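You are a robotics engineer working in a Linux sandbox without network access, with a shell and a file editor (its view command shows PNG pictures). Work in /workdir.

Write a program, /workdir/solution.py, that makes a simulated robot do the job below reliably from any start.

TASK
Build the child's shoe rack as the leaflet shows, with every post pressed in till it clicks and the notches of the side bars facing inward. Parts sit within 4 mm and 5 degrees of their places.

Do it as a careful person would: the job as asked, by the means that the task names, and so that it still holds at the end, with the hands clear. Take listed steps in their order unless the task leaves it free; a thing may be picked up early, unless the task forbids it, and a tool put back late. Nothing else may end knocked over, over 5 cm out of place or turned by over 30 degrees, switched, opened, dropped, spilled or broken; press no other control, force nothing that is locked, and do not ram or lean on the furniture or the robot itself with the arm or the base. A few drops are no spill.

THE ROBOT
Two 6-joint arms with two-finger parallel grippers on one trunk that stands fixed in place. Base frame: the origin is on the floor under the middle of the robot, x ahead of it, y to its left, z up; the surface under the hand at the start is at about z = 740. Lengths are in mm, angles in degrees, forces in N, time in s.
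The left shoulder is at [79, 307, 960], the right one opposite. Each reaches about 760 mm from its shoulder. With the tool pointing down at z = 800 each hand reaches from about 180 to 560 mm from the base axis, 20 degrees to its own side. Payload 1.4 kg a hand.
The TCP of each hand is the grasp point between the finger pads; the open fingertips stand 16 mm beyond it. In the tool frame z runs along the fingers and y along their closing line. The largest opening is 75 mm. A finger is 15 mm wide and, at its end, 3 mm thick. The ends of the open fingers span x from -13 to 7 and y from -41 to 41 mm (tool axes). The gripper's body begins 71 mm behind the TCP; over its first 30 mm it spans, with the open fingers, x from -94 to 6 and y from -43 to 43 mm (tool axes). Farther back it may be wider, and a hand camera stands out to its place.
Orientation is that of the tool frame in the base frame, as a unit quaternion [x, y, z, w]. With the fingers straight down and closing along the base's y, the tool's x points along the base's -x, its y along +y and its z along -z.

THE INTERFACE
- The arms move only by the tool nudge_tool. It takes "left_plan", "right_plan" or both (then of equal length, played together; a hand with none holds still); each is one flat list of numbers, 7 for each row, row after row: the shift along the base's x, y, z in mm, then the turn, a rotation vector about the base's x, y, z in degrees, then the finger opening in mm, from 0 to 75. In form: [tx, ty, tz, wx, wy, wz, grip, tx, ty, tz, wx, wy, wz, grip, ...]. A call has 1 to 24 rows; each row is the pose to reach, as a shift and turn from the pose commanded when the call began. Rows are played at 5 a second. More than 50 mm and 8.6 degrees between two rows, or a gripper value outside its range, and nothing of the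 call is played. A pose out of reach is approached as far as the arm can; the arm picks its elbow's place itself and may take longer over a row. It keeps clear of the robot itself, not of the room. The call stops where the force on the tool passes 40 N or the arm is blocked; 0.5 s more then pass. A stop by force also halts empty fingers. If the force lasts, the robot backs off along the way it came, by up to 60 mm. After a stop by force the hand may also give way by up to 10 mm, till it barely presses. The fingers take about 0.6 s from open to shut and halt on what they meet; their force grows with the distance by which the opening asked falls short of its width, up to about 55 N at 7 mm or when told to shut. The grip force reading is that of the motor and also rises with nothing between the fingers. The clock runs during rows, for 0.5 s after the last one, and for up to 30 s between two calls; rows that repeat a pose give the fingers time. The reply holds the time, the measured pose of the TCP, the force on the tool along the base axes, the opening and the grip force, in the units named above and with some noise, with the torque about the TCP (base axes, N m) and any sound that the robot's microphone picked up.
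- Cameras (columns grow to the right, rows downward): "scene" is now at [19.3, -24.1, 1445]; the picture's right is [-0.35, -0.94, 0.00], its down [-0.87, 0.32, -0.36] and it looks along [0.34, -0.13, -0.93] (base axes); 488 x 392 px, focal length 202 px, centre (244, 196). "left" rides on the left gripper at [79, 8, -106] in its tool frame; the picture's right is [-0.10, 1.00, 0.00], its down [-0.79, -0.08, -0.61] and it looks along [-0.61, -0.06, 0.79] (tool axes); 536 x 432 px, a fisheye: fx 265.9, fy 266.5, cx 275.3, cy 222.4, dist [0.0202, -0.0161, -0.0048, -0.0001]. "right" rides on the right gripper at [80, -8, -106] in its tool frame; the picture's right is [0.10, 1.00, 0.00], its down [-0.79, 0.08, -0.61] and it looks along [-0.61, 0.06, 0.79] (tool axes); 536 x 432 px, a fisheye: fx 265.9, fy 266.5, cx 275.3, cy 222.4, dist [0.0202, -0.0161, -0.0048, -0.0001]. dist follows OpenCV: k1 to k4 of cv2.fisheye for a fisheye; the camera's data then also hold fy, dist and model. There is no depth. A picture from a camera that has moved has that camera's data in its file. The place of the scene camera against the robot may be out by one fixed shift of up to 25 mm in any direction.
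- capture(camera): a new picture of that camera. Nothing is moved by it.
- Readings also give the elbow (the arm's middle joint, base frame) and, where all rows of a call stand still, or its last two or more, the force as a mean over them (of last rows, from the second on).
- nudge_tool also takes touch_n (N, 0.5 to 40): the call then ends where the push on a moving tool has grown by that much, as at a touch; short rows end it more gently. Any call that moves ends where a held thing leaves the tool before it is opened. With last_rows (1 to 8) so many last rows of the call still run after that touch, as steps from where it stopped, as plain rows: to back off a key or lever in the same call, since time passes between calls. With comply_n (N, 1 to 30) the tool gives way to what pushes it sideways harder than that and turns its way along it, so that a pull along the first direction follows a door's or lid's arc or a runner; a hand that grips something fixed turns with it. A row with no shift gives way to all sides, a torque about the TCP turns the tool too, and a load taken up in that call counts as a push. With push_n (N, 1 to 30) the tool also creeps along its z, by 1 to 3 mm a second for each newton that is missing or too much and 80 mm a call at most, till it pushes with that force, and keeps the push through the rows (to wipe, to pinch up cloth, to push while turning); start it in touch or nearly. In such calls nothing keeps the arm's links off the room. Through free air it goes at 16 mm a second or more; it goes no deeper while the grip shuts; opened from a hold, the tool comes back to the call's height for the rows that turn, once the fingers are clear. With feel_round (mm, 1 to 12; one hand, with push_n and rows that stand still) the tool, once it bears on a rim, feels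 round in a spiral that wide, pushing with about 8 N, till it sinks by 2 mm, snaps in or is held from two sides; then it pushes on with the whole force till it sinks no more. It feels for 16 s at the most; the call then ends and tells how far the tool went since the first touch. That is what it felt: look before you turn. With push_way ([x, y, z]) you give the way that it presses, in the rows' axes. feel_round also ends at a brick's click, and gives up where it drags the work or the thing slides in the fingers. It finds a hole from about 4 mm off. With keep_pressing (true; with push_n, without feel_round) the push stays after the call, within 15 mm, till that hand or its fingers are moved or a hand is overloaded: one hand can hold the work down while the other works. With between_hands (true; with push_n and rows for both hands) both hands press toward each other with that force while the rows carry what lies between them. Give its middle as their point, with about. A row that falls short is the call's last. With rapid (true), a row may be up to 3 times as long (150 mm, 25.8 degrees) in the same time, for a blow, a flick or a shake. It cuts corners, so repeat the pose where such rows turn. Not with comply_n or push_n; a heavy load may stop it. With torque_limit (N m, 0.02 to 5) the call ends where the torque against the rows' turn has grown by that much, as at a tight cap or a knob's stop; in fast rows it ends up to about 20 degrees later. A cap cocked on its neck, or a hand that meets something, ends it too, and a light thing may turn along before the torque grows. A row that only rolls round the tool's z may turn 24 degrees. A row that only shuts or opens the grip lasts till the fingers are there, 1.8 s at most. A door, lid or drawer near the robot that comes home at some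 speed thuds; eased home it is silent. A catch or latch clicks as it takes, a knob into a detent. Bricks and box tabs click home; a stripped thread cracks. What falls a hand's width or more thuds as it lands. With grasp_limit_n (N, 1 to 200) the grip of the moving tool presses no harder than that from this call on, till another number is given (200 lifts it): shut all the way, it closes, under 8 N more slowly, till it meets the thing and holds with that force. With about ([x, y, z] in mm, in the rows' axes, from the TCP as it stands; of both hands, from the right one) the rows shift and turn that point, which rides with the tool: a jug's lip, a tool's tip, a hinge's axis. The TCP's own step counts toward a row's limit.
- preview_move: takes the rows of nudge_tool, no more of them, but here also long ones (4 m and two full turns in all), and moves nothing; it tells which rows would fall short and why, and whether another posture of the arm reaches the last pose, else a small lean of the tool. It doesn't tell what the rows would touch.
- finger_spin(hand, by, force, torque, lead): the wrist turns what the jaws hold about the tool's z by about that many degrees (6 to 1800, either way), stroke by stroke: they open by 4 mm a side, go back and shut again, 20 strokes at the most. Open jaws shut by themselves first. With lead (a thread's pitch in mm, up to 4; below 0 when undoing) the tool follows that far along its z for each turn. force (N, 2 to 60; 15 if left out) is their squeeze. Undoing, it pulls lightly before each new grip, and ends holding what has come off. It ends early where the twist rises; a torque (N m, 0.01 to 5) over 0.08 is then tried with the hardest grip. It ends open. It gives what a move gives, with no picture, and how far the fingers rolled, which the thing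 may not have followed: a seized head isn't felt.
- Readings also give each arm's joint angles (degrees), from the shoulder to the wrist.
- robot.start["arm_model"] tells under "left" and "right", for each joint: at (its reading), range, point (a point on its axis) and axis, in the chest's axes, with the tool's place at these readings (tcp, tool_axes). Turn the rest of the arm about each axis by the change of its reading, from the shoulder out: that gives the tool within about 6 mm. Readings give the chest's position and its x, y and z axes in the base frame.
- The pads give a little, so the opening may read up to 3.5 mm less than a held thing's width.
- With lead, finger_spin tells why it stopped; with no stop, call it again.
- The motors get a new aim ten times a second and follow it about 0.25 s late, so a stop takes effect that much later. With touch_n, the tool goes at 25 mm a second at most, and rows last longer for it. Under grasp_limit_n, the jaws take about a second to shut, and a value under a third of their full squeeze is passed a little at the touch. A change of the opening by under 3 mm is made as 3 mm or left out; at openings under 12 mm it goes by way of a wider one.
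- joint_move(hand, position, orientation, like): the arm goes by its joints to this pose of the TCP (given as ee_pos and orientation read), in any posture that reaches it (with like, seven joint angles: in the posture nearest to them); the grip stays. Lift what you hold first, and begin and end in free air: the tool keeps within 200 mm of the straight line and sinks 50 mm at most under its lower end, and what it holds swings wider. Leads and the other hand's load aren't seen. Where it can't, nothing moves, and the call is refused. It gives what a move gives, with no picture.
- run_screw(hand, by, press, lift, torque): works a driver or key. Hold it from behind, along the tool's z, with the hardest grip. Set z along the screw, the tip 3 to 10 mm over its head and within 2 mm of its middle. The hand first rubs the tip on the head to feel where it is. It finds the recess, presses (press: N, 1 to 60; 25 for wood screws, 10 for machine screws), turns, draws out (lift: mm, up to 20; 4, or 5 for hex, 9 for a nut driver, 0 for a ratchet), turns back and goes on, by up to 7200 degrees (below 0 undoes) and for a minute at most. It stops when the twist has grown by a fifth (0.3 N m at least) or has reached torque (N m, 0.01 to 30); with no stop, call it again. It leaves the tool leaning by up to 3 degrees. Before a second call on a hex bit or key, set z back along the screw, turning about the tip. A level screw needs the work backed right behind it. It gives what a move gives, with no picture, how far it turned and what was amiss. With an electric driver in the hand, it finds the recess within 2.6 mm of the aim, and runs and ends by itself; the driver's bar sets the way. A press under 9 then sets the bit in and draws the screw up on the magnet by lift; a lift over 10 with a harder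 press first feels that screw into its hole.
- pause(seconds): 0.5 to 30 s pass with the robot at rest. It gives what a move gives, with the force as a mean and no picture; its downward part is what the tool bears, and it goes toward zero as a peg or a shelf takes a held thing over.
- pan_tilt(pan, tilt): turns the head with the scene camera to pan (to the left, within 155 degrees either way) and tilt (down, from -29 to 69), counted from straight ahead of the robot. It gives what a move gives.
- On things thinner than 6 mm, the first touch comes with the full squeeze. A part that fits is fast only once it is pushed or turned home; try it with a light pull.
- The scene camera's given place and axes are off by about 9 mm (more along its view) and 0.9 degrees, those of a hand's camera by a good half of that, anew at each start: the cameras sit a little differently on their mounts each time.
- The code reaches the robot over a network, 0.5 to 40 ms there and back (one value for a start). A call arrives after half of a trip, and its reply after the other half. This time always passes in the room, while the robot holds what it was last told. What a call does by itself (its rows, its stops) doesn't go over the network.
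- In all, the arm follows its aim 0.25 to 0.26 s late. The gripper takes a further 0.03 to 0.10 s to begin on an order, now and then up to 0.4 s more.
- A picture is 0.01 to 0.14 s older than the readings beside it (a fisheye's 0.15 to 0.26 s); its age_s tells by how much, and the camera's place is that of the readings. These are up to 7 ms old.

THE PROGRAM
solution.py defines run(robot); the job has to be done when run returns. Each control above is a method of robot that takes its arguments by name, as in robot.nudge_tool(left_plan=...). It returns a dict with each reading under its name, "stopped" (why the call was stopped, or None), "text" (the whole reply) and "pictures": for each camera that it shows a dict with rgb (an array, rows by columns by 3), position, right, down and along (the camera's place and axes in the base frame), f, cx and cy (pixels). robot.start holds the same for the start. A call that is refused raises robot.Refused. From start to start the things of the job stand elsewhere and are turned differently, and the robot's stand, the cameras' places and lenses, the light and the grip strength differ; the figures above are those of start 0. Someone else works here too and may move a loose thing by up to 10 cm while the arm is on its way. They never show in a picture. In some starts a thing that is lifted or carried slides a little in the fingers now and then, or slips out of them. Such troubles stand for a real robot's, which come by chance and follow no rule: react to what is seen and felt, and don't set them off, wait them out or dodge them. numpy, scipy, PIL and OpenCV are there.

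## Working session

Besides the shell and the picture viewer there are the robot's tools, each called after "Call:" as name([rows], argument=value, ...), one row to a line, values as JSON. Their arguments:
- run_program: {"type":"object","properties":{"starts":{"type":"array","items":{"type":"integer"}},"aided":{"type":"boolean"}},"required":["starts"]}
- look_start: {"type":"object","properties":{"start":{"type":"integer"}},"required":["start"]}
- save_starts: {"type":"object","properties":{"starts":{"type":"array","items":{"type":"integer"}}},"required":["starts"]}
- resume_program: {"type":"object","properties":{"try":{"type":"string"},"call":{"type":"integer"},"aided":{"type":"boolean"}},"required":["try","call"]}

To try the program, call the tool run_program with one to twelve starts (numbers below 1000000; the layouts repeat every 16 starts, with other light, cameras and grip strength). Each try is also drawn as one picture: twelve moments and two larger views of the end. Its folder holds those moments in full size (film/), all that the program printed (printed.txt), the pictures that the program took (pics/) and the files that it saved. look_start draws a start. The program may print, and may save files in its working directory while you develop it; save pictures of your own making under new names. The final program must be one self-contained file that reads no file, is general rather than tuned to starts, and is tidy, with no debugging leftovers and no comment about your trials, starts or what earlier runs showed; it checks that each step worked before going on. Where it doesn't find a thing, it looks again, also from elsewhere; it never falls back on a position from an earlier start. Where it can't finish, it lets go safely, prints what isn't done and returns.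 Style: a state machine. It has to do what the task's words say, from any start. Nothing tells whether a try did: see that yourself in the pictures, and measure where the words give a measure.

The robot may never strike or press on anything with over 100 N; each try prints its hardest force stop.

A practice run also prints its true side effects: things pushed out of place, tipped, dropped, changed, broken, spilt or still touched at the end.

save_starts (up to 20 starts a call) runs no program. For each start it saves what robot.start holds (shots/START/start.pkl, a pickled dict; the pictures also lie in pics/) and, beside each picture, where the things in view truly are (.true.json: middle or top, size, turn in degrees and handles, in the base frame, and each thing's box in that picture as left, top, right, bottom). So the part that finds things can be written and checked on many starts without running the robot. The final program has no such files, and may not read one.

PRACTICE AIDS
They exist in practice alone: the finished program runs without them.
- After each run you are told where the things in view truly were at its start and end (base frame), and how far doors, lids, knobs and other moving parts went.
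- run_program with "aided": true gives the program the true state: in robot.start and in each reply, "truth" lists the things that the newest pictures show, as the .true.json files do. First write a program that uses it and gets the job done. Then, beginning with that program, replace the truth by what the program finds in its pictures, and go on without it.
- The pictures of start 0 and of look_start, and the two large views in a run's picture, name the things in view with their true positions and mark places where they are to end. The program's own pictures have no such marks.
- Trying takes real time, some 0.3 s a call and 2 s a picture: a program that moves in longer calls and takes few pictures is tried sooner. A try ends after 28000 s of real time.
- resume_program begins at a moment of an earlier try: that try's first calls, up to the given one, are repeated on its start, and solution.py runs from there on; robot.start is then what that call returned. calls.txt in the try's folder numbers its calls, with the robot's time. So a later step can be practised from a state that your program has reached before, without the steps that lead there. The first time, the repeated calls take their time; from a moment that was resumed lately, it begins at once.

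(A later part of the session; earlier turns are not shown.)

```bash
cd /workdir; cat dev/exp2.py; cat dev/vis0.py; cat dev/trk0.py
```

```text
import sys,pickle; sys.path.insert(0,'/workdir/src')
from a_geometry import *
np.set_printoptions(precision=2,suppress=True,linewidth=180)
D0=np.array([.4,1.6,1.0,1.3,1.0,.95])*DEG
class Arm:
    def __init__(s,robot,h,log):
        s.robot,s.h,s.log=robot,h,log; s.k=Kinematics(robot.start,h); s.read(robot.start); s.aim=s.q.copy(); s.cmd=s.T.copy()
    def read(s,r):
        s.r=r; h=s.h; s.T=pose(Rotation.from_quat(r[h+'_orientation']).as_matrix(),r[h+'_ee_pos']); q=np.array(r[h+'_joint angles'])[JOINTS]*DEG
        F=s.k.forward(q); W=np.array([10,10,10,1000,1000,1000.]); A=s.k.jacobian(q,F[:3,3])*W[:,None]
        s.q=q+np.linalg.solve(A.T@A+np.eye(6)/(.03*DEG)**2,A.T@(W*between(F,s.T)))
    def play(s,qs,tag,g=75):
        for i in range(0,len(qs),24):
            q0=s.q; Ts=s.k.forward(np.array(qs[i:i+24])); rows=[np.r_[between(s.cmd,T)*[1,1,1,1/DEG,1/DEG,1/DEG],g] for T in Ts]
            r=s.robot.nudge_tool(**{s.h+'_plan':np.ravel(rows).tolist()}); s.read(r); s.cmd=Ts[-1]; s.aim=qs[i:i+24][-1]
            ex=[l for l in r['text'].split('\n') if not l.startswith(('left_','right_','chest','head','t:')) and 'joints allow' not in l]
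            if ex: print(tag,ex)
            if r['stopped']: s.cmd=s.T.copy(); s.aim=s.q.copy()
            s.log.append(dict(kind='move',h=s.h,tag=tag,q0=q0,q=s.q,aims=np.array(qs[i:i+24]),r={k:v for k,v in r.items() if k!='pictures'}))
    def ramp(s,qs):
        out=[];a=s.aim
        for b in qs:
            d=between(s.k.forward(a),s.k.forward(b)); n=int(max(norm(d[:3])/38,norm(d[3:])/DEG/7,np.abs(a-b).max()/DEG/7))+1
            out+=[a+(b-a)*i/n for i in range(1,n+1)]; a=b
        return out
    def go(s,T,tag='go',hold=2):
        q=s.k.inverse(T); assert s.k.margin(q)>2,(T,q/DEG); a=q+np.sign(q-s.q)*D0; s.play(s.ramp([a])+[a]*hold,tag)
    def approach(s,T,lead,e,n,tag):
        q=s.k.inverse(T); pre=q-lead; sg=np.sign(lead)
        s.play(s.ramp([pre+np.sign(pre-s.q)*D0,pre+np.sign(pre-s.q)*D0]+[pre+e+lead*i/n for i in range(1,n+1)]+[q+e]*2),tag); return q
    def cap(s,tag,cam=None):
        c=s.robot.capture(camera=cam or s.h); s.log.append(dict(kind='pic',h=cam or s.h,pic=c['pictures'][cam or s.h],q=s.q,aim=s.aim,r={k:v for k,v in s.r.items() if k!='pictures'},truth=c.get('truth'),tag=tag))
def run(robot):
    log=[]; A={h:Arm(robot,h,log) for h in HANDS}; pickle.dump(robot.start,open('start.pkl','wb'))
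    sh=np.array([o['centre'] for o in robot.start['truth'] if 'shelf' in o['name']][0])
    park={h:tool([300,sg*470,1020],sg*35,10) for h,sg in zip(HANDS,(1,-1))}
    for h in HANDS: A[h].go(park[h])
    A['left'].cap('scene','scene')
    for h,sg in zip(HANDS,(1,-1)):
        a=A[h]
        for dx,dy,z,az,tilt in[(-40,300,1000,-30,0),(-100,120,960,-10,0),(-20,60,900,-100,0),(-130,0,1040,-20,15),(-60,200,900,-60,20),(0,200,960,-110,10),(-160,180,900,-45,25),(20,380,960,-10,10)]:
            T=tool([max(sh[0]+dx,250),sh[1]+sg*dy,z],sg*az,tilt)
            while a.k.margin(a.k.inverse(T))<6: T=shifted(T,15*unit([260-T[0,3],sg*300-T[1,3],0]))
            a.go(T,'tour'); a.cap('tour')
        for p,az,tilt in[([540,150,920],-18,30),([380,160,920],-20,25),([520,150,1000],-18,45)][:3 if h=='left' else 2]:
            T=tool([p[0]-(60 if h=='right' else 0),sg*p[1],p[2]],sg*az,tilt); a.go(shifted(T,[0,0,25]))
            lead=a.k.inverse(T)-a.k.inverse(shifted(T,[0,0,18])); m=np.array([.4,.8,.8,1,1,1])*DEG
            lead=np.where(np.abs(lead)<m,np.where(lead<-1e-4,-m,m),lead); print(h,p,'lead',lead/DEG)
            for n in(3,7):
                e=np.sign(lead)*D0
                for i,dz in enumerate((0,0,0,-7)):
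                    G=shifted(T,[0,0,dz]); q=a.approach(G,lead,e,n,f'ilc{n}')
                    print('  n',n,'tip err',apply(a.T@inv(G),G[:3,3]-[0,0,100])-(G[:3,3]-[0,0,100]),'e',(a.aim-a.q)/DEG); e=a.aim-a.q
            for dz in(-12,-17):
                G=shifted(T,[0,0,dz]); q=a.k.inverse(G); a.play([q+e]*2,'cont'); print('  cont tip err',apply(a.T@inv(G),G[:3,3]-[0,0,100])-(G[:3,3]-[0,0,100]),'e',(a.aim-a.q)/DEG)
        a.go(park[h])
    pickle.dump(log,open('log.pkl','wb'))
import numpy as np, cv2
from kin import *
class View:
    def __init__(s,pic):
        s.rgb=pic['rgb'].astype(np.float32); s.h,s.w=s.rgb.shape[:2]
        s.f=np.array([pic['f'],pic.get('fy',pic['f'])]); s.c=np.array([pic['cx'],pic['cy']])
        s.k=np.array(pic['dist']) if pic.get('model')=='fisheye' else None
        R=Ro.from_matrix(np.array([pic['right'],pic['down'],pic['along']]).T).as_matrix()
        s.given=pose(R,pic['position']); s.T=s.given.copy()
    def pix(s,P):
        if s.k is None: return P[...,:2]/np.maximum(P[...,2:],1e-6)*s.f+s.c-0.5
        r=np.hypot(P[...,0],P[...,1])+1e-9; t=np.arctan2(r,P[...,2]); t2=np.minimum(t*t,1.6)
        d=t*(1+t2*(s.k[0]+t2*(s.k[1]+t2*(s.k[2]+t2*s.k[3]))))
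        return P[...,:2]*(d/r)[...,None]*s.f+s.c-0.5
    def ray(s,uv):
        m=(np.asarray(uv,float)+0.5-s.c)/s.f
        if s.k is None:
            v=np.concatenate([m,np.ones(m.shape[:-1]+(1,))],-1); return v/np.linalg.norm(v,axis=-1,keepdims=True)
        d=np.hypot(m[...,0],m[...,1])+1e-9; t=d.copy()
        for _ in range(5):
            t2=np.minimum(t*t,1.6); t=d/(1+t2*(s.k[0]+t2*(s.k[1]+t2*(s.k[2]+t2*s.k[3]))))
        return np.concatenate([m*(np.sin(t)/d)[...,None],np.cos(t)[...,None]],-1)
    def project(s,P): return s.pix((np.asarray(P,float)-s.T[:3,3])@s.T[:3,:3])
    def on_plane(s,uv,z):
        d=s.ray(uv)@s.T[:3,:3].T; return s.T[:3,3]+d*((z-s.T[2,3])/d[...,2])[...,None]
    def ortho(s,T,xs,ys):
        X,Y=np.meshgrid(xs,ys); P=np.stack([X,Y,0*X],-1)@T[:3,:3].T+T[:3,3]
        uv=s.project(P).astype(np.float32); return cv2.remap(s.rgb,uv[...,0],uv[...,1],cv2.INTER_CUBIC)
import numpy as np, cv2
from scipy.ndimage import gaussian_filter1d
from vis0 import *
def unit(v): return v/(np.linalg.norm(v,axis=-1,keepdims=True)+1e-12)
def apply(T,P): return P@T[:3,:3].T+T[:3,3]
class Shape:
    def __init__(s,colour,boxes=(),cyls=(),balls=(),step=5.):
        s.colour=colour; s.boxes=np.array(boxes,float).reshape(-1,6); s.cyls=np.array(cyls,float).reshape(-1,5); s.balls=np.array(balls,float).reshape(-1,5); s.step=step
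    def edges(s,eye):
        P=[];D=[]
        for b in s.boxes:
            b=b.reshape(3,2)
            for a in range(3):
                n=max(1,int((b[a,1]-b[a,0])/s.step)); t=b[a,0]+(np.arange(n)+.5)/n*(b[a,1]-b[a,0]); i,j=(a+1)%3,(a+2)%3
                for u in range(2):
                    for v in range(2):
                        p=np.zeros((n,3)); p[:,a]=t; p[:,i]=b[i,u]; p[:,j]=b[j,v]; P.append(p); D.append(np.tile(np.eye(3)[a],(n,1)))
        an=np.arange(24)*np.pi/12; ring=np.c_[np.cos(an),np.sin(an),0*an]; tan=np.c_[-np.sin(an),np.cos(an),0*an]
        for x,y,z0,z1,r in s.cyls:
            for z in(z0,z1): P.append(ring*r+[x,y,z]); D.append(tan)
            e=eye[:2]-[x,y]; d=np.linalg.norm(e)
            if d>r*1.01:
                n=max(1,int((z1-z0)/s.step*1.5)); z=z0+(np.arange(n)+.5)/n*(z1-z0)
                for sg in(-1,1):
                    a=np.arctan2(e[1],e[0])+sg*np.arccos(r/d)
                    P.append(np.c_[0*z+x+r*np.cos(a),0*z+y+r*np.sin(a),z]); D.append(np.tile([0,0,1.],(n,1)))
        for x,y,z,r,rz in s.balls:
            sc=np.array([r,r,rz]); e=(eye-[x,y,z])/sc; d=np.linalg.norm(e); e/=d
            a=unit(np.cross(e,[.3,.5,.1])); B=np.array([a,np.cross(e,a),e])
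            P.append((e/d+np.sqrt(1-1/d**2)*ring@B)*sc+[x,y,z]); D.append(unit(tan@B*sc))
        return np.vstack(P),np.vstack(D)
    def cast(s,o,d):
        best=np.full(len(d),np.inf); d=np.where(np.abs(d)<1e-9,1e-9,d)
        if len(s.boxes):
            lo=(s.boxes[:,0::2]-o)[None]/d[:,None]; hi=(s.boxes[:,1::2]-o)[None]/d[:,None]
            a=np.minimum(lo,hi).max(2); b=np.maximum(lo,hi).min(2)
            best=np.where((a<b)&(a>0),a,np.inf).min(1)
        if len(s.cyls):
            e=o[:2]-s.cyls[:,:2]; A=(d[:,:2]**2).sum(1)[:,None]; B=d[:,:2]@e.T; C=(e**2).sum(1)-s.cyls[:,4]**2
            q=B*B-A*C; sq=np.sqrt(np.maximum(q,0)); lo=(s.cyls[:,2]-o[2])/d[:,2:]; hi=(s.cyls[:,3]-o[2])/d[:,2:]
            a=np.maximum((-B-sq)/A,np.minimum(lo,hi)); b=np.minimum((-B+sq)/A,np.maximum(lo,hi))
            best=np.minimum(best,np.where((q>0)&(a<b)&(a>0),a,np.inf).min(1))
        for x,y,z,r,rz in s.balls:
            sc=np.array([r,r,rz]); e=(o-[x,y,z])/sc; v=d/sc; A=(v*v).sum(1); B=v@e; q=B*B-A*(e@e-1)
            a=(-B-np.sqrt(np.maximum(q,0)))/A; best=np.minimum(best,np.where((q>0)&(a>0),a,np.inf))
        return best
def signal(rgb,colour):
    R,G,B=rgb[...,0],rgb[...,1],rgb[...,2]
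    if colour=='teal': return (G-R)/(G+R+30)*4
    if colour=='orange': return (R-G)/(G+R+30)*4
    if colour=='wood': return (R-B)/(B+R+60)*4
    L=np.log((R+G+B)/3+20)
    return -L if colour=='black' else L
def sample(img,uv):
    uv=uv.astype(np.float32); sh=uv.shape[:-1]; uv=uv.reshape(sh[0],-1,2)
    return cv2.remap(img,uv[...,0],uv[...,1],cv2.INTER_LINEAR,borderMode=cv2.BORDER_REPLICATE).reshape(sh+img.shape[2:])
def outline(v,shape,T,others=()):
    C=inv(T)@v.T; eye=C[:3,3]; P,D=shape.edges(eye)
    Pc=(P-eye)@C[:3,:3]; uv=v.pix(Pc); t=v.pix(Pc+0.3*D@C[:3,:3])-uv
    ok=(np.linalg.norm(t,axis=1)>0.03)&(uv[:,0]>4)&(uv[:,0]<v.w-5)&(uv[:,1]>4)&(uv[:,1]<v.h-5)
    if v.k is not None: ok&=np.linalg.norm(uv-v.c,axis=1)<262
    P,uv,t,dist=P[ok],uv[ok],unit(t[ok]),np.linalg.norm(Pc[ok],axis=1); n=np.c_[t[:,1],-t[:,0]]
    hit=lambda o,idx=slice(None): shape.cast(eye,v.ray(uv[idx]+o*n[idx])@C[:3,:3].T)
    a,b=hit(-0.1),hit(0.1)
    ok=(np.isinf(a)^np.isinf(b))&(np.abs(np.minimum(a,b)-dist)<5)
    n=np.where(np.isinf(a)[:,None],-n,n); P,uv,n,dist=P[ok],uv[ok],n[ok],dist[ok]
    ok=np.isinf(hit(2.5))&np.isfinite(hit(-2.))
    return P[ok],uv[ok],n[ok]
def measure(v,uv,n,colour,reach,least=0.1):
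    o=np.arange(-reach-3,reach+3.01,.5); t=np.c_[-n[:,1],n[:,0]]
    prof=sum(sample(v.rgb,uv[:,None]+o[None,:,None]*n[:,None]+k*t[:,None]) for k in(-1,0,1))/3
    g=-gaussian_filter1d(signal(prof,colour),1.6,axis=1,order=1)*2
    peak=np.zeros(g.shape,bool); peak[:,1:-1]=(g[:,1:-1]>g[:,2:])&(g[:,1:-1]>=g[:,:-2]); peak&=np.abs(o)<=reach
    sc=np.where(peak,np.minimum(g,3*least)*np.exp(-.5*(o/reach)**2)+.2*g,0); i=np.clip(sc.argmax(1),1,len(o)-2); r=np.arange(len(i))
    a,b,c=g[r,i-1],g[r,i],g[r,i+1]; off=o[i]+.25*(a-c)/np.minimum(a-2*b+c,-1e-6)
    ok=peak[r,i]&(b>least); off=np.where(ok,off,0)
    o2=np.arange(-2,2.01,.5)
    for _ in range(1):
        pr=sum(sample(v.rgb,uv[:,None]+(off[:,None]+o2)[...,None]*n[:,None]+k*t[:,None]) for k in(-1,0,1))/3
        d=pr[:,0]-pr[:,-1]; al=((pr-pr[:,-1:])*d[:,None]).sum(2)/((d*d).sum(1)[:,None]+1e-3)
        off=off+np.clip((np.clip(al,-.2,1.2).sum(1)-.5)*.5-2,-.8,.8)
    return uv+off[:,None]*n,ok
def twist(d): return pose(expm(d[3:]),d[:3])
def coarse(v,shape,T,span=50):
    P,uv,n=outline(v,shape,T); S=cv2.GaussianBlur(np.clip(signal(v.rgb,shape.colour),0,.6),(0,0),2)
    best=(-9,None)
    for rz in np.radians(np.arange(-6,7,2)):
        g=np.radians(np.arange(-8,8.1,.7)); Pc=apply(inv(v.T)@T,P)
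        for rx in g:
            Rs=np.array([expm([rx,ry,rz]) for ry in g]); U=v.pix(np.einsum('nj,kji->kni',Pc,Rs))
            sc=(sample(S,U-3*n)-sample(S,U+3*n)).mean(1); k=sc.argmax()
            if sc[k]>best[0]: best=(sc[k],Rs[k])
    v.T=v.T@pose(best[1],[0,0,0]); return best[0]
def fit_cam(v,shape,T,reaches=(8,5,3,2,2)):
    for reach in reaches:
        P,uv,n=outline(v,shape,T); m,ok=measure(v,uv,n,shape.colour,reach); P,n,m=apply(T,P[ok]),n[ok],m[ok]
        for it in range(4):
            f=lambda d:((v.pix(apply(inv(v.T@twist(d)),P))-m)*n).sum(1)
            r=f(np.zeros(6)); eps=np.array([.01]*3+[1e-4]*3); Jm=np.array([(f(np.eye(6)[i]*eps[i])-r)/eps[i] for i in range(6)]).T
            w=1/(1+(r/(reach*.25))**2); H=Jm.T@(Jm*w[:,None])
            d=-np.linalg.solve(H+np.diag([.01]*3+[100]*3),Jm.T@(w*r)); v.T=v.T@twist(d)
    return r,ok.mean(),H,(P,m,n)
def draw(v,shape,T,img=None,s=2):
    if img is None: img=cv2.resize(v.rgb[:,:,::-1].astype(np.uint8),None,fx=s,fy=s,interpolation=cv2.INTER_CUBIC)
    P,uv,n=outline(v,shape,T)
    for u in (uv+.5)*s-.5: cv2.circle(img,tuple(np.round(u*16).astype(int)),16,(0,0,255),-1,cv2.LINE_AA,4)
    return img
def shelf(a=156,b=73,r=12.4,z0=5,ew=9,ez0=8,ez1=24,sw=12,sp=32,sz0=14,sz1=22):
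    return Shape('teal',[[x-ew,x+ew,-b+10,b-10,ez0,ez1] for x in(-a,a)]+[[-a,a,y*sp-sw,y*sp+sw,sz0,sz1] for y in(-1.5,-.5,.5,1.5)],[[x,y,z0,26,r] for x in(-a,a) for y in(-b,b)])
```

```bash
cd /workdir; cat dev/shp0.py; cat dev/t6.py; cat dev/t7.py; cat dev/t12.py; cat mont.py; cat shots/0/pics/000_scene.true.json | head -c 2500
```

```text
from trk0 import *
np.set_printoptions(precision=2,suppress=True,linewidth=180)
def lines(shape,eye):
    P,D=shape.edges(eye); n=len(P)
    cr=getattr(shape,'creases',None)
    if cr is None: return P,D,np.zeros((n,3))
    return np.vstack([P,cr[0]]),np.vstack([D,cr[1]]),np.vstack([np.zeros((n,3)),cr[2]])
def outline2(v,shape,T,others=()):
    C=inv(T)@v.T; eye=C[:3,3]; P,D,O=lines(shape,eye); idx=np.arange(len(P))
    Pc=(P-eye)@C[:3,:3]; uv=v.pix(Pc); t=v.pix(Pc+0.3*D@C[:3,:3])-uv; dist=np.linalg.norm(Pc,axis=1)
    ok=(np.linalg.norm(t,axis=1)>0.03)&(uv[:,0]>4)&(uv[:,0]<v.w-5)&(uv[:,1]>4)&(uv[:,1]<v.h-5)
    if v.k is not None: ok&=np.linalg.norm(uv-v.c,axis=1)<262
    t=unit(t); n=np.c_[t[:,1],-t[:,0]]
    hit=lambda o: shape.cast(eye,v.ray(uv+o*n)@C[:3,:3].T)
    a,b=hit(-0.1),hit(0.1); cr=np.abs(O).sum(1)>0
    sil=(np.isinf(a)^np.isinf(b))&(np.abs(np.minimum(a,b)-dist)<5)
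    side=((v.pix(Pc+O@C[:3,:3])-uv)*n).sum(1)
    n=np.where(np.where(cr,side<0,np.isinf(a))[:,None],-n,n)
    sil&=np.isinf(hit(2.5))&np.isfinite(hit(-2.))
    ok&=np.where(cr,(np.abs(side)>3)&(hit(0)>dist-2),sil)
    for s2,T2 in others:
        C2=inv(T2)@v.T
        ok&=s2.cast(C2[:3,3],v.ray(uv)@C2[:3,:3].T)>dist
        if s2.colour==shape.colour: ok&=np.isinf(s2.cast(C2[:3,3],v.ray(uv+3*n)@C2[:3,:3].T))
    return idx[ok],P[ok],uv[ok],n[ok],cr[ok]
def meas2(v,shape,T,reach,others=()):
    idx,P,uv,n,cr=outline2(v,shape,T,others); m=uv.copy(); ok=np.zeros(len(m),bool)
    for sel,c in((~cr,shape.colour),(cr,'light')):
        if sel.any(): m[sel],ok[sel]=measure(v,uv[sel],n[sel],c,reach)
    return idx[ok],m[ok],n[ok]
def draw2(v,shape,T,img=None,s=2):
    if img is None: img=cv2.resize(v.rgb[:,:,::-1].astype(np.uint8),None,fx=s,fy=s,interpolation=cv2.INTER_CUBIC)
    _,P,uv,n,cr=outline2(v,shape,T)
    for u,c in zip((uv+.5)*s-.5,cr): cv2.circle(img,tuple(np.round(u*16).astype(int)),16,(0,255,255) if c else (0,0,255),-1,cv2.LINE_AA,4)
    return img
def bundle(make,par,free,obs,reaches=(6,4,3,2,2,2),sig=2.):
    p0=dict(par)
    for reach in reaches:
        sh=make(**par); M=[meas2(v,sh,T,reach) for v,T in obs]
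        for it in range(2):
            sh=make(**par); shs=[make(**{**par,k:par[k]+1e-5}) for k in free]
            Hs=np.eye(len(free))/sig**2; gs=np.array([par[k]-p0[k] for k in free])/sig**2; keep=[]; res=[]
            if it==1 and any(len(lines(sh,(inv(T)@v.T)[:3,3])[0])!=c for (v,T),c in zip(obs,cnt)): break
            cnt=[len(lines(sh,(inv(T)@v.T)[:3,3])[0]) for v,T in obs]
            for (v,T),(idx,m,n) in zip(obs,M):
                eye=(inv(T)@v.T)[:3,3]; P=lines(sh,eye)[0][idx]
                f=lambda P,d:((v.pix(apply(inv(v.T@twist(d))@T,P))-m)*n).sum(1)
                z=np.zeros(6); r=f(P,z); eps=np.array([.01]*3+[1e-4]*3)
                A=np.array([(f(P,np.eye(6)[i]*eps[i])-r)/eps[i] for i in range(6)]).T
                B=np.array([(f(lines(s,eye)[0][idx],z)-r)/1e-5 for s in shs]).T
                w=(1/(1+(r/(reach*.25))**2))[:,None]; Hi=np.linalg.inv(A.T@(w*A)+np.diag([.01]*3+[100]*3)); AB=A.T@(w*B); ga=A.T@(w[:,0]*r)
                Hs+=B.T@(w*B)-AB.T@Hi@AB; gs+=B.T@(w[:,0]*r)-AB.T@Hi@ga; keep.append((Hi,AB,ga)); res.append(np.median(abs(r)))
            d=-np.linalg.solve(Hs,gs)
            for k,x in zip(free,d): par[k]+=x
            for (v,T),(Hi,AB,ga) in zip(obs,keep): v.T=v.T@twist(-Hi@(ga+AB@d))
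        print(reach,{k:round(float(x),2) for k,x in par.items()})
    print(np.array(res))
    return par
def shelf2(a=156,b=73,r=12.4,z0=4,ew=9,ez0=8,ez1=22,sw=12,sp=32,sz0=12,sz1=20,rh=8.5):
    s=Shape('teal',[[x-ew,x+ew,-b+10,b-10,ez0,ez1] for x in(-a,a)]+[[-a+.1,a-.1,y*sp-sw,y*sp+sw,sz0,sz1] for y in(-1.5,-.5,.5,1.5)],[[x,y,z0,26,r] for x in(-a,a) for y in(-b,b)],step=5.03)
    P=[];D=[];O=[]
    for y in(-1.5,-.5,.5,1.5):
        for sg in(-1,1):
            if abs(y+sg*.5)>1.9: continue
            for x in np.arange(-135,136,10): P.append([x,y*sp+sg*sw,sz1]);D.append([1,0,0]);O.append([0,sg*8,0])
    s.creases=[np.array(x,float) for x in(P,D,O)]
    return s
import pickle,cv2,sys
sys.path.insert(0,'..')
from mont import mont
from shp0 import *
L=[e for e in pickle.load(open('../runs/005_start4/log.pkl','rb')) if e['kind']=='pic']
def bar(col='teal',r=12.5,h=40,w0=-9,w1=9,wall=-6,z0=8,z1=34,zf=20,p=42,nw=8,e=61,hc=30,rz=8,zb=0):
    ys=[-e,-p-nw,-p+nw,-nw,nw,p-nw,p+nw,e]
    bx=[[w0,w1,-e,e,z0,zf],[w0,wall,-e,e,zf,z1]]+[[wall,w1,ys[i],ys[i+1],zf,z1] for i in(0,2,4,6)]
    if col=='teal': return Shape(col,bx,[[0,y,zb,h,r] for y in(-72.5,72.5)],step=3.03)
    return Shape(col,bx,[[0,y,zb,hc,r] for y in(-72.5,72.5)],[[0,y,hc,r,rz] for y in(-72.5,72.5)],step=3.03)
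def draw3(v,shape,T,s=4):
    C=inv(T)@v.T; eye=C[:3,3]; P,D=shape.edges(eye); d=np.linalg.norm(P-eye,axis=1); P=P[shape.cast(eye,unit(P-eye))>d-.5]
    uv=v.project(apply(T,P)); img=cv2.resize((255*(v.rgb/255)**.8)[:,:,::-1].astype(np.uint8),None,fx=s,fy=s,interpolation=cv2.INTER_CUBIC)
    for u in (uv+.5)*s-.5: cv2.circle(img,tuple(np.round(u*16).astype(int)),16,(255,0,255),-1,cv2.LINE_AA,4)
    lo=np.maximum(uv.min(0)-6,0).astype(int)*s; hi=(uv.max(0)+6).astype(int)*s
    o=img[lo[1]:hi[1],lo[0]:hi[0]]
    return o if o.shape[1]>o.shape[0] else np.ascontiguousarray(np.rot90(o))
if __name__=='__main__':
  A=pose(rot('z',83),[388,208,740]);B=pose(rot('z',153),[379,434,740]);C=pose(rot('z',-93),[421,300,740])
  out=[]
  for col,lst,par,free in [('teal',[(12,A),(13,A),(14,A),(15,A),(16,B),(17,B),(12,B)],dict(r=12.5,w0=-9,w1=9,z0=8,z1=34,zf=20,p=42,nw=8,zb=0),None),('orange',[(12,C),(15,C),(16,C),(13,C)],dict(r=12.5,w0=-9,w1=9,z0=8,z1=34,zf=20,p=42,nw=8,hc=30,rz=8),None)]:
    obs=[]
    for i,T in lst:
        v=View(L[i]['pic']); v.T=v.T@pose(expm(np.radians([.6,1.8,-2.8])),[0,0,-6]); sc=coarse(v,bar(col),T); obs.append((v,T))
    if col=='teal': obs=obs[:7]
    else: obs=obs[:3]
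    par=bundle(lambda **k:bar(col,**k),par,list(par),obs,(8,6,4,3,3,2,2,2))
    out+=[draw3(obs[i][0],bar(col,**par),obs[i][1]) for i in ((0,1,2,3,4,5) if col=='teal' else (0,1))]
  mont(out,'../v/a.png',2,1)
import pickle,cv2,sys
sys.path.insert(0,'..')
from mont import mont
from shp0 import *
from t6 import draw3
import shp0
L=[e for e in pickle.load(open('../runs/005_start4/log.pkl','rb')) if e['kind']=='pic']
def posts(r=8,top=126,z=30): return Shape('black',[],[[x,y,z,top,r] for x in(-25,25) for y in(-75,-25,25,75)],step=6.03)
def block(a=45,b=95,z=30): return Shape('wood',[[-a,a,-b,b,0,z]],step=4.03)
def rails(r=6): return Shape('light',[],[[-18,y,-160,160,r] for y in(-100,-60,-20,20,60,100)],step=8.03)
def holder(c=110,w=8,b=120,z=12,sw=12,sz=4): return Shape('wood',[[x-w,x+w,-b,b,0,z] for x in(-c,c)]+[[-c,c,-sw,sw,0,sz]],step=4.03)
def d4(v,items,s=3):
    img=cv2.resize((255*(v.rgb/255)**.8)[:,:,::-1].astype(np.uint8),None,fx=s,fy=s,interpolation=cv2.INTER_CUBIC); U=[]
    for shape,T in items:
        C=inv(T)@v.T; eye=C[:3,3]; P,D=shape.edges(eye); d=np.linalg.norm(P-eye,axis=1); P=P[shape.cast(eye,unit(P-eye))>d-.5]
        uv=v.project(apply(T,P)); U.append(uv)
        for u in (uv+.5)*s-.5: cv2.circle(img,tuple(np.round(u*16).astype(int)),16,(255,0,255),-1,cv2.LINE_AA,4)
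    uv=np.vstack(U); lo=np.maximum(uv.min(0)-16,0).astype(int)*s; hi=(uv.max(0)+16).astype(int)*s
    return img[lo[1]:hi[1],lo[0]:hi[0]]
if __name__=='__main__':
    Bk=pose(np.eye(3),[591,261,740]); obs=[]
    for i in (18,19,20):
        v=View(L[i]['pic']); v.T=v.T@pose(expm(np.radians([.6,1.8,-2.8])),[0,0,-6]); coarse(v,block(),Bk); obs.append((v,Bk))
    par=dict(r=8,z=30); par=bundle(posts,par,['r','z'],obs,(8,6,4,3,3,2,2,2))
    out=[d4(v,[(posts(**par),Bk),(block(z=par['z']),Bk)]) for v,_ in obs[:2]]
    H=pose(np.eye(3),[475,-359,740]); Hr=H@pose(rot('y',90),[0,0,0]); obs=[]
    for i in (33,34,35):
        v=View(L[i]['pic']); v.T=v.T@pose(expm(np.radians([2.5,.5,-1.5])),[0,0,4]); coarse(v,holder(),H); obs.append((v,Hr))
    par=bundle(rails,dict(r=6),['r'],obs,(8,6,4,3,3,2,2,2))
    out+=[d4(v,[(rails(),Hr),(holder(),H)],2) for v,_ in obs[1:]]
    mont(out,'../v/a.png',2,1)
import pickle,sys
sys.path.insert(0,'..')
from mont import mont
from shp0 import *
from scipy.optimize import least_squares
from scipy.sparse import lil_matrix
NOM={'left':pose(expm(np.radians([-28.44,-31.35,91.78])),[78.85,7.82,-105.57]),'right':pose(expm(np.radians([-30.6,-27.74,81.11])),[79.26,-7.82,-106.42])}
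Z=np.array([16,13,6,-2,-9,-20,-32,-42.])
par=np.array([[2.8,3.2,4.2,5.5,6.5,10.5,15,19.2],[5.]*8,[.3,.3,.3,.4,.6,1,1.5,2],[-9,-12,-18,-23,-28,-35,-43,-50]],float)
zs=np.r_[15.5,15,14,np.arange(13,-42,-1.5)]
def curves(par,g):
    f=lambda i:np.interp(-zs,-Z,par[i]); out=[]
    for s in(-1,1):
        out+=[np.c_[f(1),s*(g/2+f(0)),zs],np.c_[f(1),s*(g/2+f(2)),zs],np.c_[f(3),s*g/2+0*zs,zs]]
    return np.array(out)
def proj(v,X,P): return v.pix((P-X[:3,3])@X[:3,:3])
def normals(uv):
    t=unit(np.gradient(uv,axis=1)); return np.stack([t[...,1],-t[...,0]],-1)
def grad(v):
    L=cv2.GaussianBlur(np.sqrt(v.rgb+10),(0,0),.8); return cv2.Sobel(L,-1,1,0)/8,cv2.Sobel(L,-1,0,1)/8
def along(G,uv,n): return np.linalg.norm(sample(G[0],uv)*n[...,:1]+sample(G[1],uv)*n[...,1:],axis=-1)
obs=[]; cams=[]
for s in range(16):
    st=pickle.load(open(f'../shots/{s}/start.pkl','rb'))
    for h in NOM: obs.append((len(cams),View(st['pictures'][h]),75.)); cams.append(h)
for e in pickle.load(open('../runs/007_start4/log.pkl','rb')):
    if e['kind']=='pic' and e['tag']=='fing' and e['r'][e['h']+'_grip_width']>20: obs.append((8+(e['h']=='right'),View(e['pic']),e['r'][e['h']+'_grip_width']))
for e in pickle.load(open('../runs/008_start4/log.pkl','rb')):
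    if e['kind']=='pic' and e['r']['left_grip_width']>20: obs.append((8,View(e['pic']),e['r'][e['h']+'_grip_width']))
Gs=[grad(o[1]) for o in obs]; D=np.zeros((32,6))
mount=lambda c,d: pose(np.eye(3),d[:3])@NOM[cams[c]]@twist(np.r_[0,0,0,np.radians(d[3:])])
for c in range(32):
    v=obs[c][1]; P=curves(par,75); n=normals(proj(v,NOM[cams[c]],P)); G=[cv2.GaussianBlur(x,(0,0),1) for x in Gs[c]]
    g=np.arange(-12,12.1,1.); gr=np.array(np.meshgrid(g,g,g[::2])).reshape(3,-1).T@NOM[cams[c]][:3,:3].T
    uv=proj(v,NOM[cams[c]],P[:,::2].reshape(-1,3)[None]-gr[:,None]); sc=np.minimum(along(G,uv,n[:,::2].reshape(-1,2)[None]),.4).mean(1)
    D[c,:3]=gr[sc.argmax()]
print(D[:,:3].T)
par0=par.copy()
for reach in(5,4,3,3,2.5,2,2,2,1.5):
    M=[]
    for (c,v,g),G in zip(obs,Gs):
        uv=proj(v,mount(c,D[c]),curves(par,g)); n=normals(uv).reshape(-1,2); o=np.arange(-reach,reach+.01,.25)
        sep=np.ones(uv.shape[:2],bool)
        for b in(0,3):
            for i in range(3):
                for j in range(3):
                    if i!=j: sep[b+i]&=(np.linalg.norm(uv[b+i][:,None]-uv[b+j][None],axis=2).min(1)>4)|(i!=1)
        uv=uv.reshape(-1,2); a=along(G,uv[:,None]+o[None,:,None]*n[:,None],n[:,None]); i=a.argmax(1); ok=(i>0)&(i<len(o)-1)&(a.max(1)>.2)&sep.ravel()
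        M.append((ok,(uv+o[i][:,None]*n)[ok],n[ok]))
    def res(x):
        p=x[:32].reshape(4,8); d=x[32:].reshape(32,6); out=[]
        for (c,v,g),(ok,m,n) in zip(obs,M): out.append(((proj(v,mount(c,d[c]),curves(p,g).reshape(-1,3)[ok])-m)*n).sum(1)*.6)
        return np.r_[np.concatenate(out),(d/[4,4,4,.5,.5,.5]).ravel()*.7,((p-par0)/np.array([[5],[2],[2],[10]])).ravel(),np.diff(p[1])*3,np.diff(p[2],2)*2,d.mean(0)[:3]*3]
    s=least_squares(res,np.r_[par.ravel(),D.ravel()],loss='soft_l1',f_scale=.5,max_nfev=6); par=s.x[:32].reshape(4,8); D=s.x[32:].reshape(32,6); print(reach,np.median(abs(s.fun))/.6)
print(par); print(D.mean(0),D.std(0)); print(D[8:10])
ims=[]
for k in(0,1,4,7,8,9,20,33,34,36,37,39):
    c,v,g=obs[k]; img=cv2.resize((255*(v.rgb/255)**.7)[:,:,::-1].astype(np.uint8),None,fx=2,fy=2,interpolation=cv2.INTER_CUBIC)
    for u in (proj(v,mount(c,D[c]),curves(par,g)).reshape(-1,2)+.5)*2-.5: cv2.circle(img,tuple(np.round(u*16).astype(int)),12,(255,0,255),-1,cv2.LINE_AA,4)
    ims.append(img[330:620,240:860])
mont(ims,'../v/a.png',3,1)
pickle.dump((par,D),open('fing.pkl','wb'))
import sys, cv2, numpy as np
def mont(files, out, cols=2, s=1.0):
    ims=[cv2.imread(f) if isinstance(f,str) else f for f in files]
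    ims=[cv2.resize(i,None,fx=s,fy=s,interpolation=cv2.INTER_CUBIC) for i in ims]
    h=max(i.shape[0] for i in ims); w=max(i.shape[1] for i in ims)
    rows=(len(ims)+cols-1)//cols
    M=np.zeros((rows*h,cols*w,3),np.uint8)
    for k,i in enumerate(ims):
        M[(k//cols)*h:(k//cols)*h+i.shape[0],(k%cols)*w:(k%cols)*w+i.shape[1]]=i
    cv2.imwrite(out,M)
if __name__=='__main__':
    mont(sys.argv[4:],sys.argv[1],int(sys.argv[2]),float(sys.argv[3]))
{"time_s": 0.0, "things": [{"name": "bottom shelf", "centre": [357.0, -115.0, 753.0], "size": [337.0, 171.0, 26.0], "yaw": -89.0, "tilt": 0, "foot_top_z": [740.0, 766.0], "box": [186, 144, 285, 212]}, {"name": "middle side bar", "centre": [251.0, 298.0, 760.0], "size": [25.0, 170.0, 40.0], "yaw": -92.0, "tilt": 0, "foot_top_z": [740.0, 780.0], "box": [117, 215, 133, 263]}, {"name": "middle side bar", "centre": [241.0, 139.0, 760.0], "size": [25.0, 170.0, 40.0], "yaw": 96.0, "tilt": 0, "foot_top_z": [740.0, 780.0], "box": [162, 204, 183, 244]}, {"name": "rack rail", "centre": [325.0, -359.0, 758.0], "size": [320.0, 12.0, 12.0], "yaw": 0.0, "tilt": 7, "foot_top_z": [751.0, 765.0], "box": [280, 130, 317, 195]}, {"name": "rack rail", "centre": [325.0, -399.0, 758.0], "size": [320.0, 12.0, 12.0], "yaw": 0.0, "tilt": 7, "foot_top_z": [751.0, 765.0], "box": [289, 128, 326, 191]}, {"name": "rack rail", "centre": [325.0, -439.0, 758.0], "size": [320.0, 12.0, 12.0], "yaw": 0.0, "tilt": 7, "foot_top_z": [751.0, 765.0], "box": [302, 131, 337, 188]}, {"name": "top side bar", "centre": [241.0, 203.0, 759.0], "size": [25.0, 170.0, 38.0], "yaw": -85.0, "tilt": 0, "foot_top_z": [740.0, 778.0], "box": [144, 210, 164, 251]}, {"name": "top side bar", "centre": [287.0, 86.0, 759.0], "size": [25.0, 170.0, 38.0], "yaw": 88.0, "tilt": 0, "foot_top_z":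 [740.0, 778.0], "box": [178, 187, 197, 234]}, {"name": "rack rail", "centre": [325.0, -479.0, 758.0], "size": [320.0, 12.0, 12.0], "yaw": 0.0, "tilt": 7, "foot_top_z": [751.0, 765.0], "box": [308, 122, 346, 184]}, {"name": "rack rail", "centre": [325.0, -519.0, 758.0], "size": [320.0, 12.0, 12.0], "yaw": 0.0, "tilt": 7, "foot_top_z": [751.0, 765.0], "box": [315, 119, 353, 178]}, {"name": "rack rail", "centre": [325.0, -559.0, 758.0], "size": [320.0, 12.0, 12.0], "yaw": 0.0, "tilt": 7, "foot_top_z": [751.0, 765.0], "box": [324, 116, 360, 170]}, {"name": "rack post", "centre": [415.0, 274.0, 807.0], "size": [16.0, 16.0, 118.0], "yaw": -87.0, "tilt": 0, "foot_top_z": [748.0, 866.0], "box": [106, 180, 128, 196]}, {"name": "rack post", "centre": [417.0, 224.0, 807.0], "size": [16.0, 16.0, 118.0], "yaw": -87.0, "tilt": 0, "foot_top_z": [748.0, 866.0], "box": [122, 174, 142, 191]}, {"name": "rack post", "centre": [420.0, 174.0, 807.0], "size": [16.0, 16.0, 118.0], "yaw": -87.0, "tilt": 0, "foot_top_z": [748.0, 866.0], "box": [138, 169, 156, 186]}, {"name": "rack post", "centre": [422.0, 124.0, 807.0], "size": [16.0, 16.0, 118.0], "yaw": -8
```

View /workdir/start0/pics/000_scene.png

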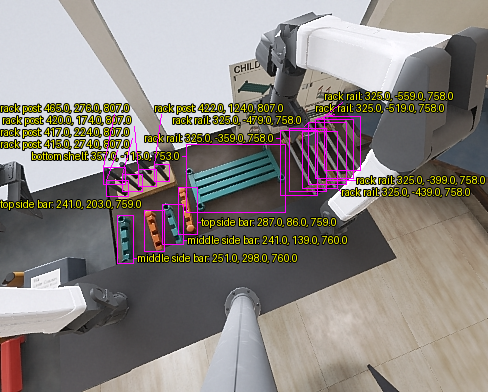

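```bash
cd /workdir; ls runs/012_start0/pics | head -40; python mont.py v/a.png 3 0.9 $(ls runs/012_start0/pics/*.png | head -9); python mont.py v/b.png 2 1.5 runs/012_start{0,3,9,14}/pics/*scene.png; ls runs/012_start0 runs/012_start0/film
```

```text
000_left.json
000_left.png
000_right.json
000_right.png
000_scene.json
000_scene.png
003_scene.json
003_scene.png
005_left.json
005_left.png
008_left.json
008_left.png
010_left.json
010_left.png
013_left.json
013_left.png
015_left.json
015_left.png
018_left.json
018_left.png
020_left.json
020_left.png
023_left.json
023_left.png
071_right.json
071_right.png
073_right.json
073_right.png
076_right.json
076_right.png
078_right.json
078_right.png
081_right.json
081_right.png
083_right.json
083_right.png
085_right.json
085_right.png
088_right.json
088_right.png
runs/012_start0:
calls.txt
film
film.png
log.pkl
pics
printed.txt
solution.py
start.pkl

runs/012_start0/film:
00_0s.png
01_10s.png
02_28s.png
03_41s.png
04_54s.png
05_71s.png
06_83s.png
07_103s.png
08_117s.png
09_132s.png
10_157s.png
11_175s.png
```

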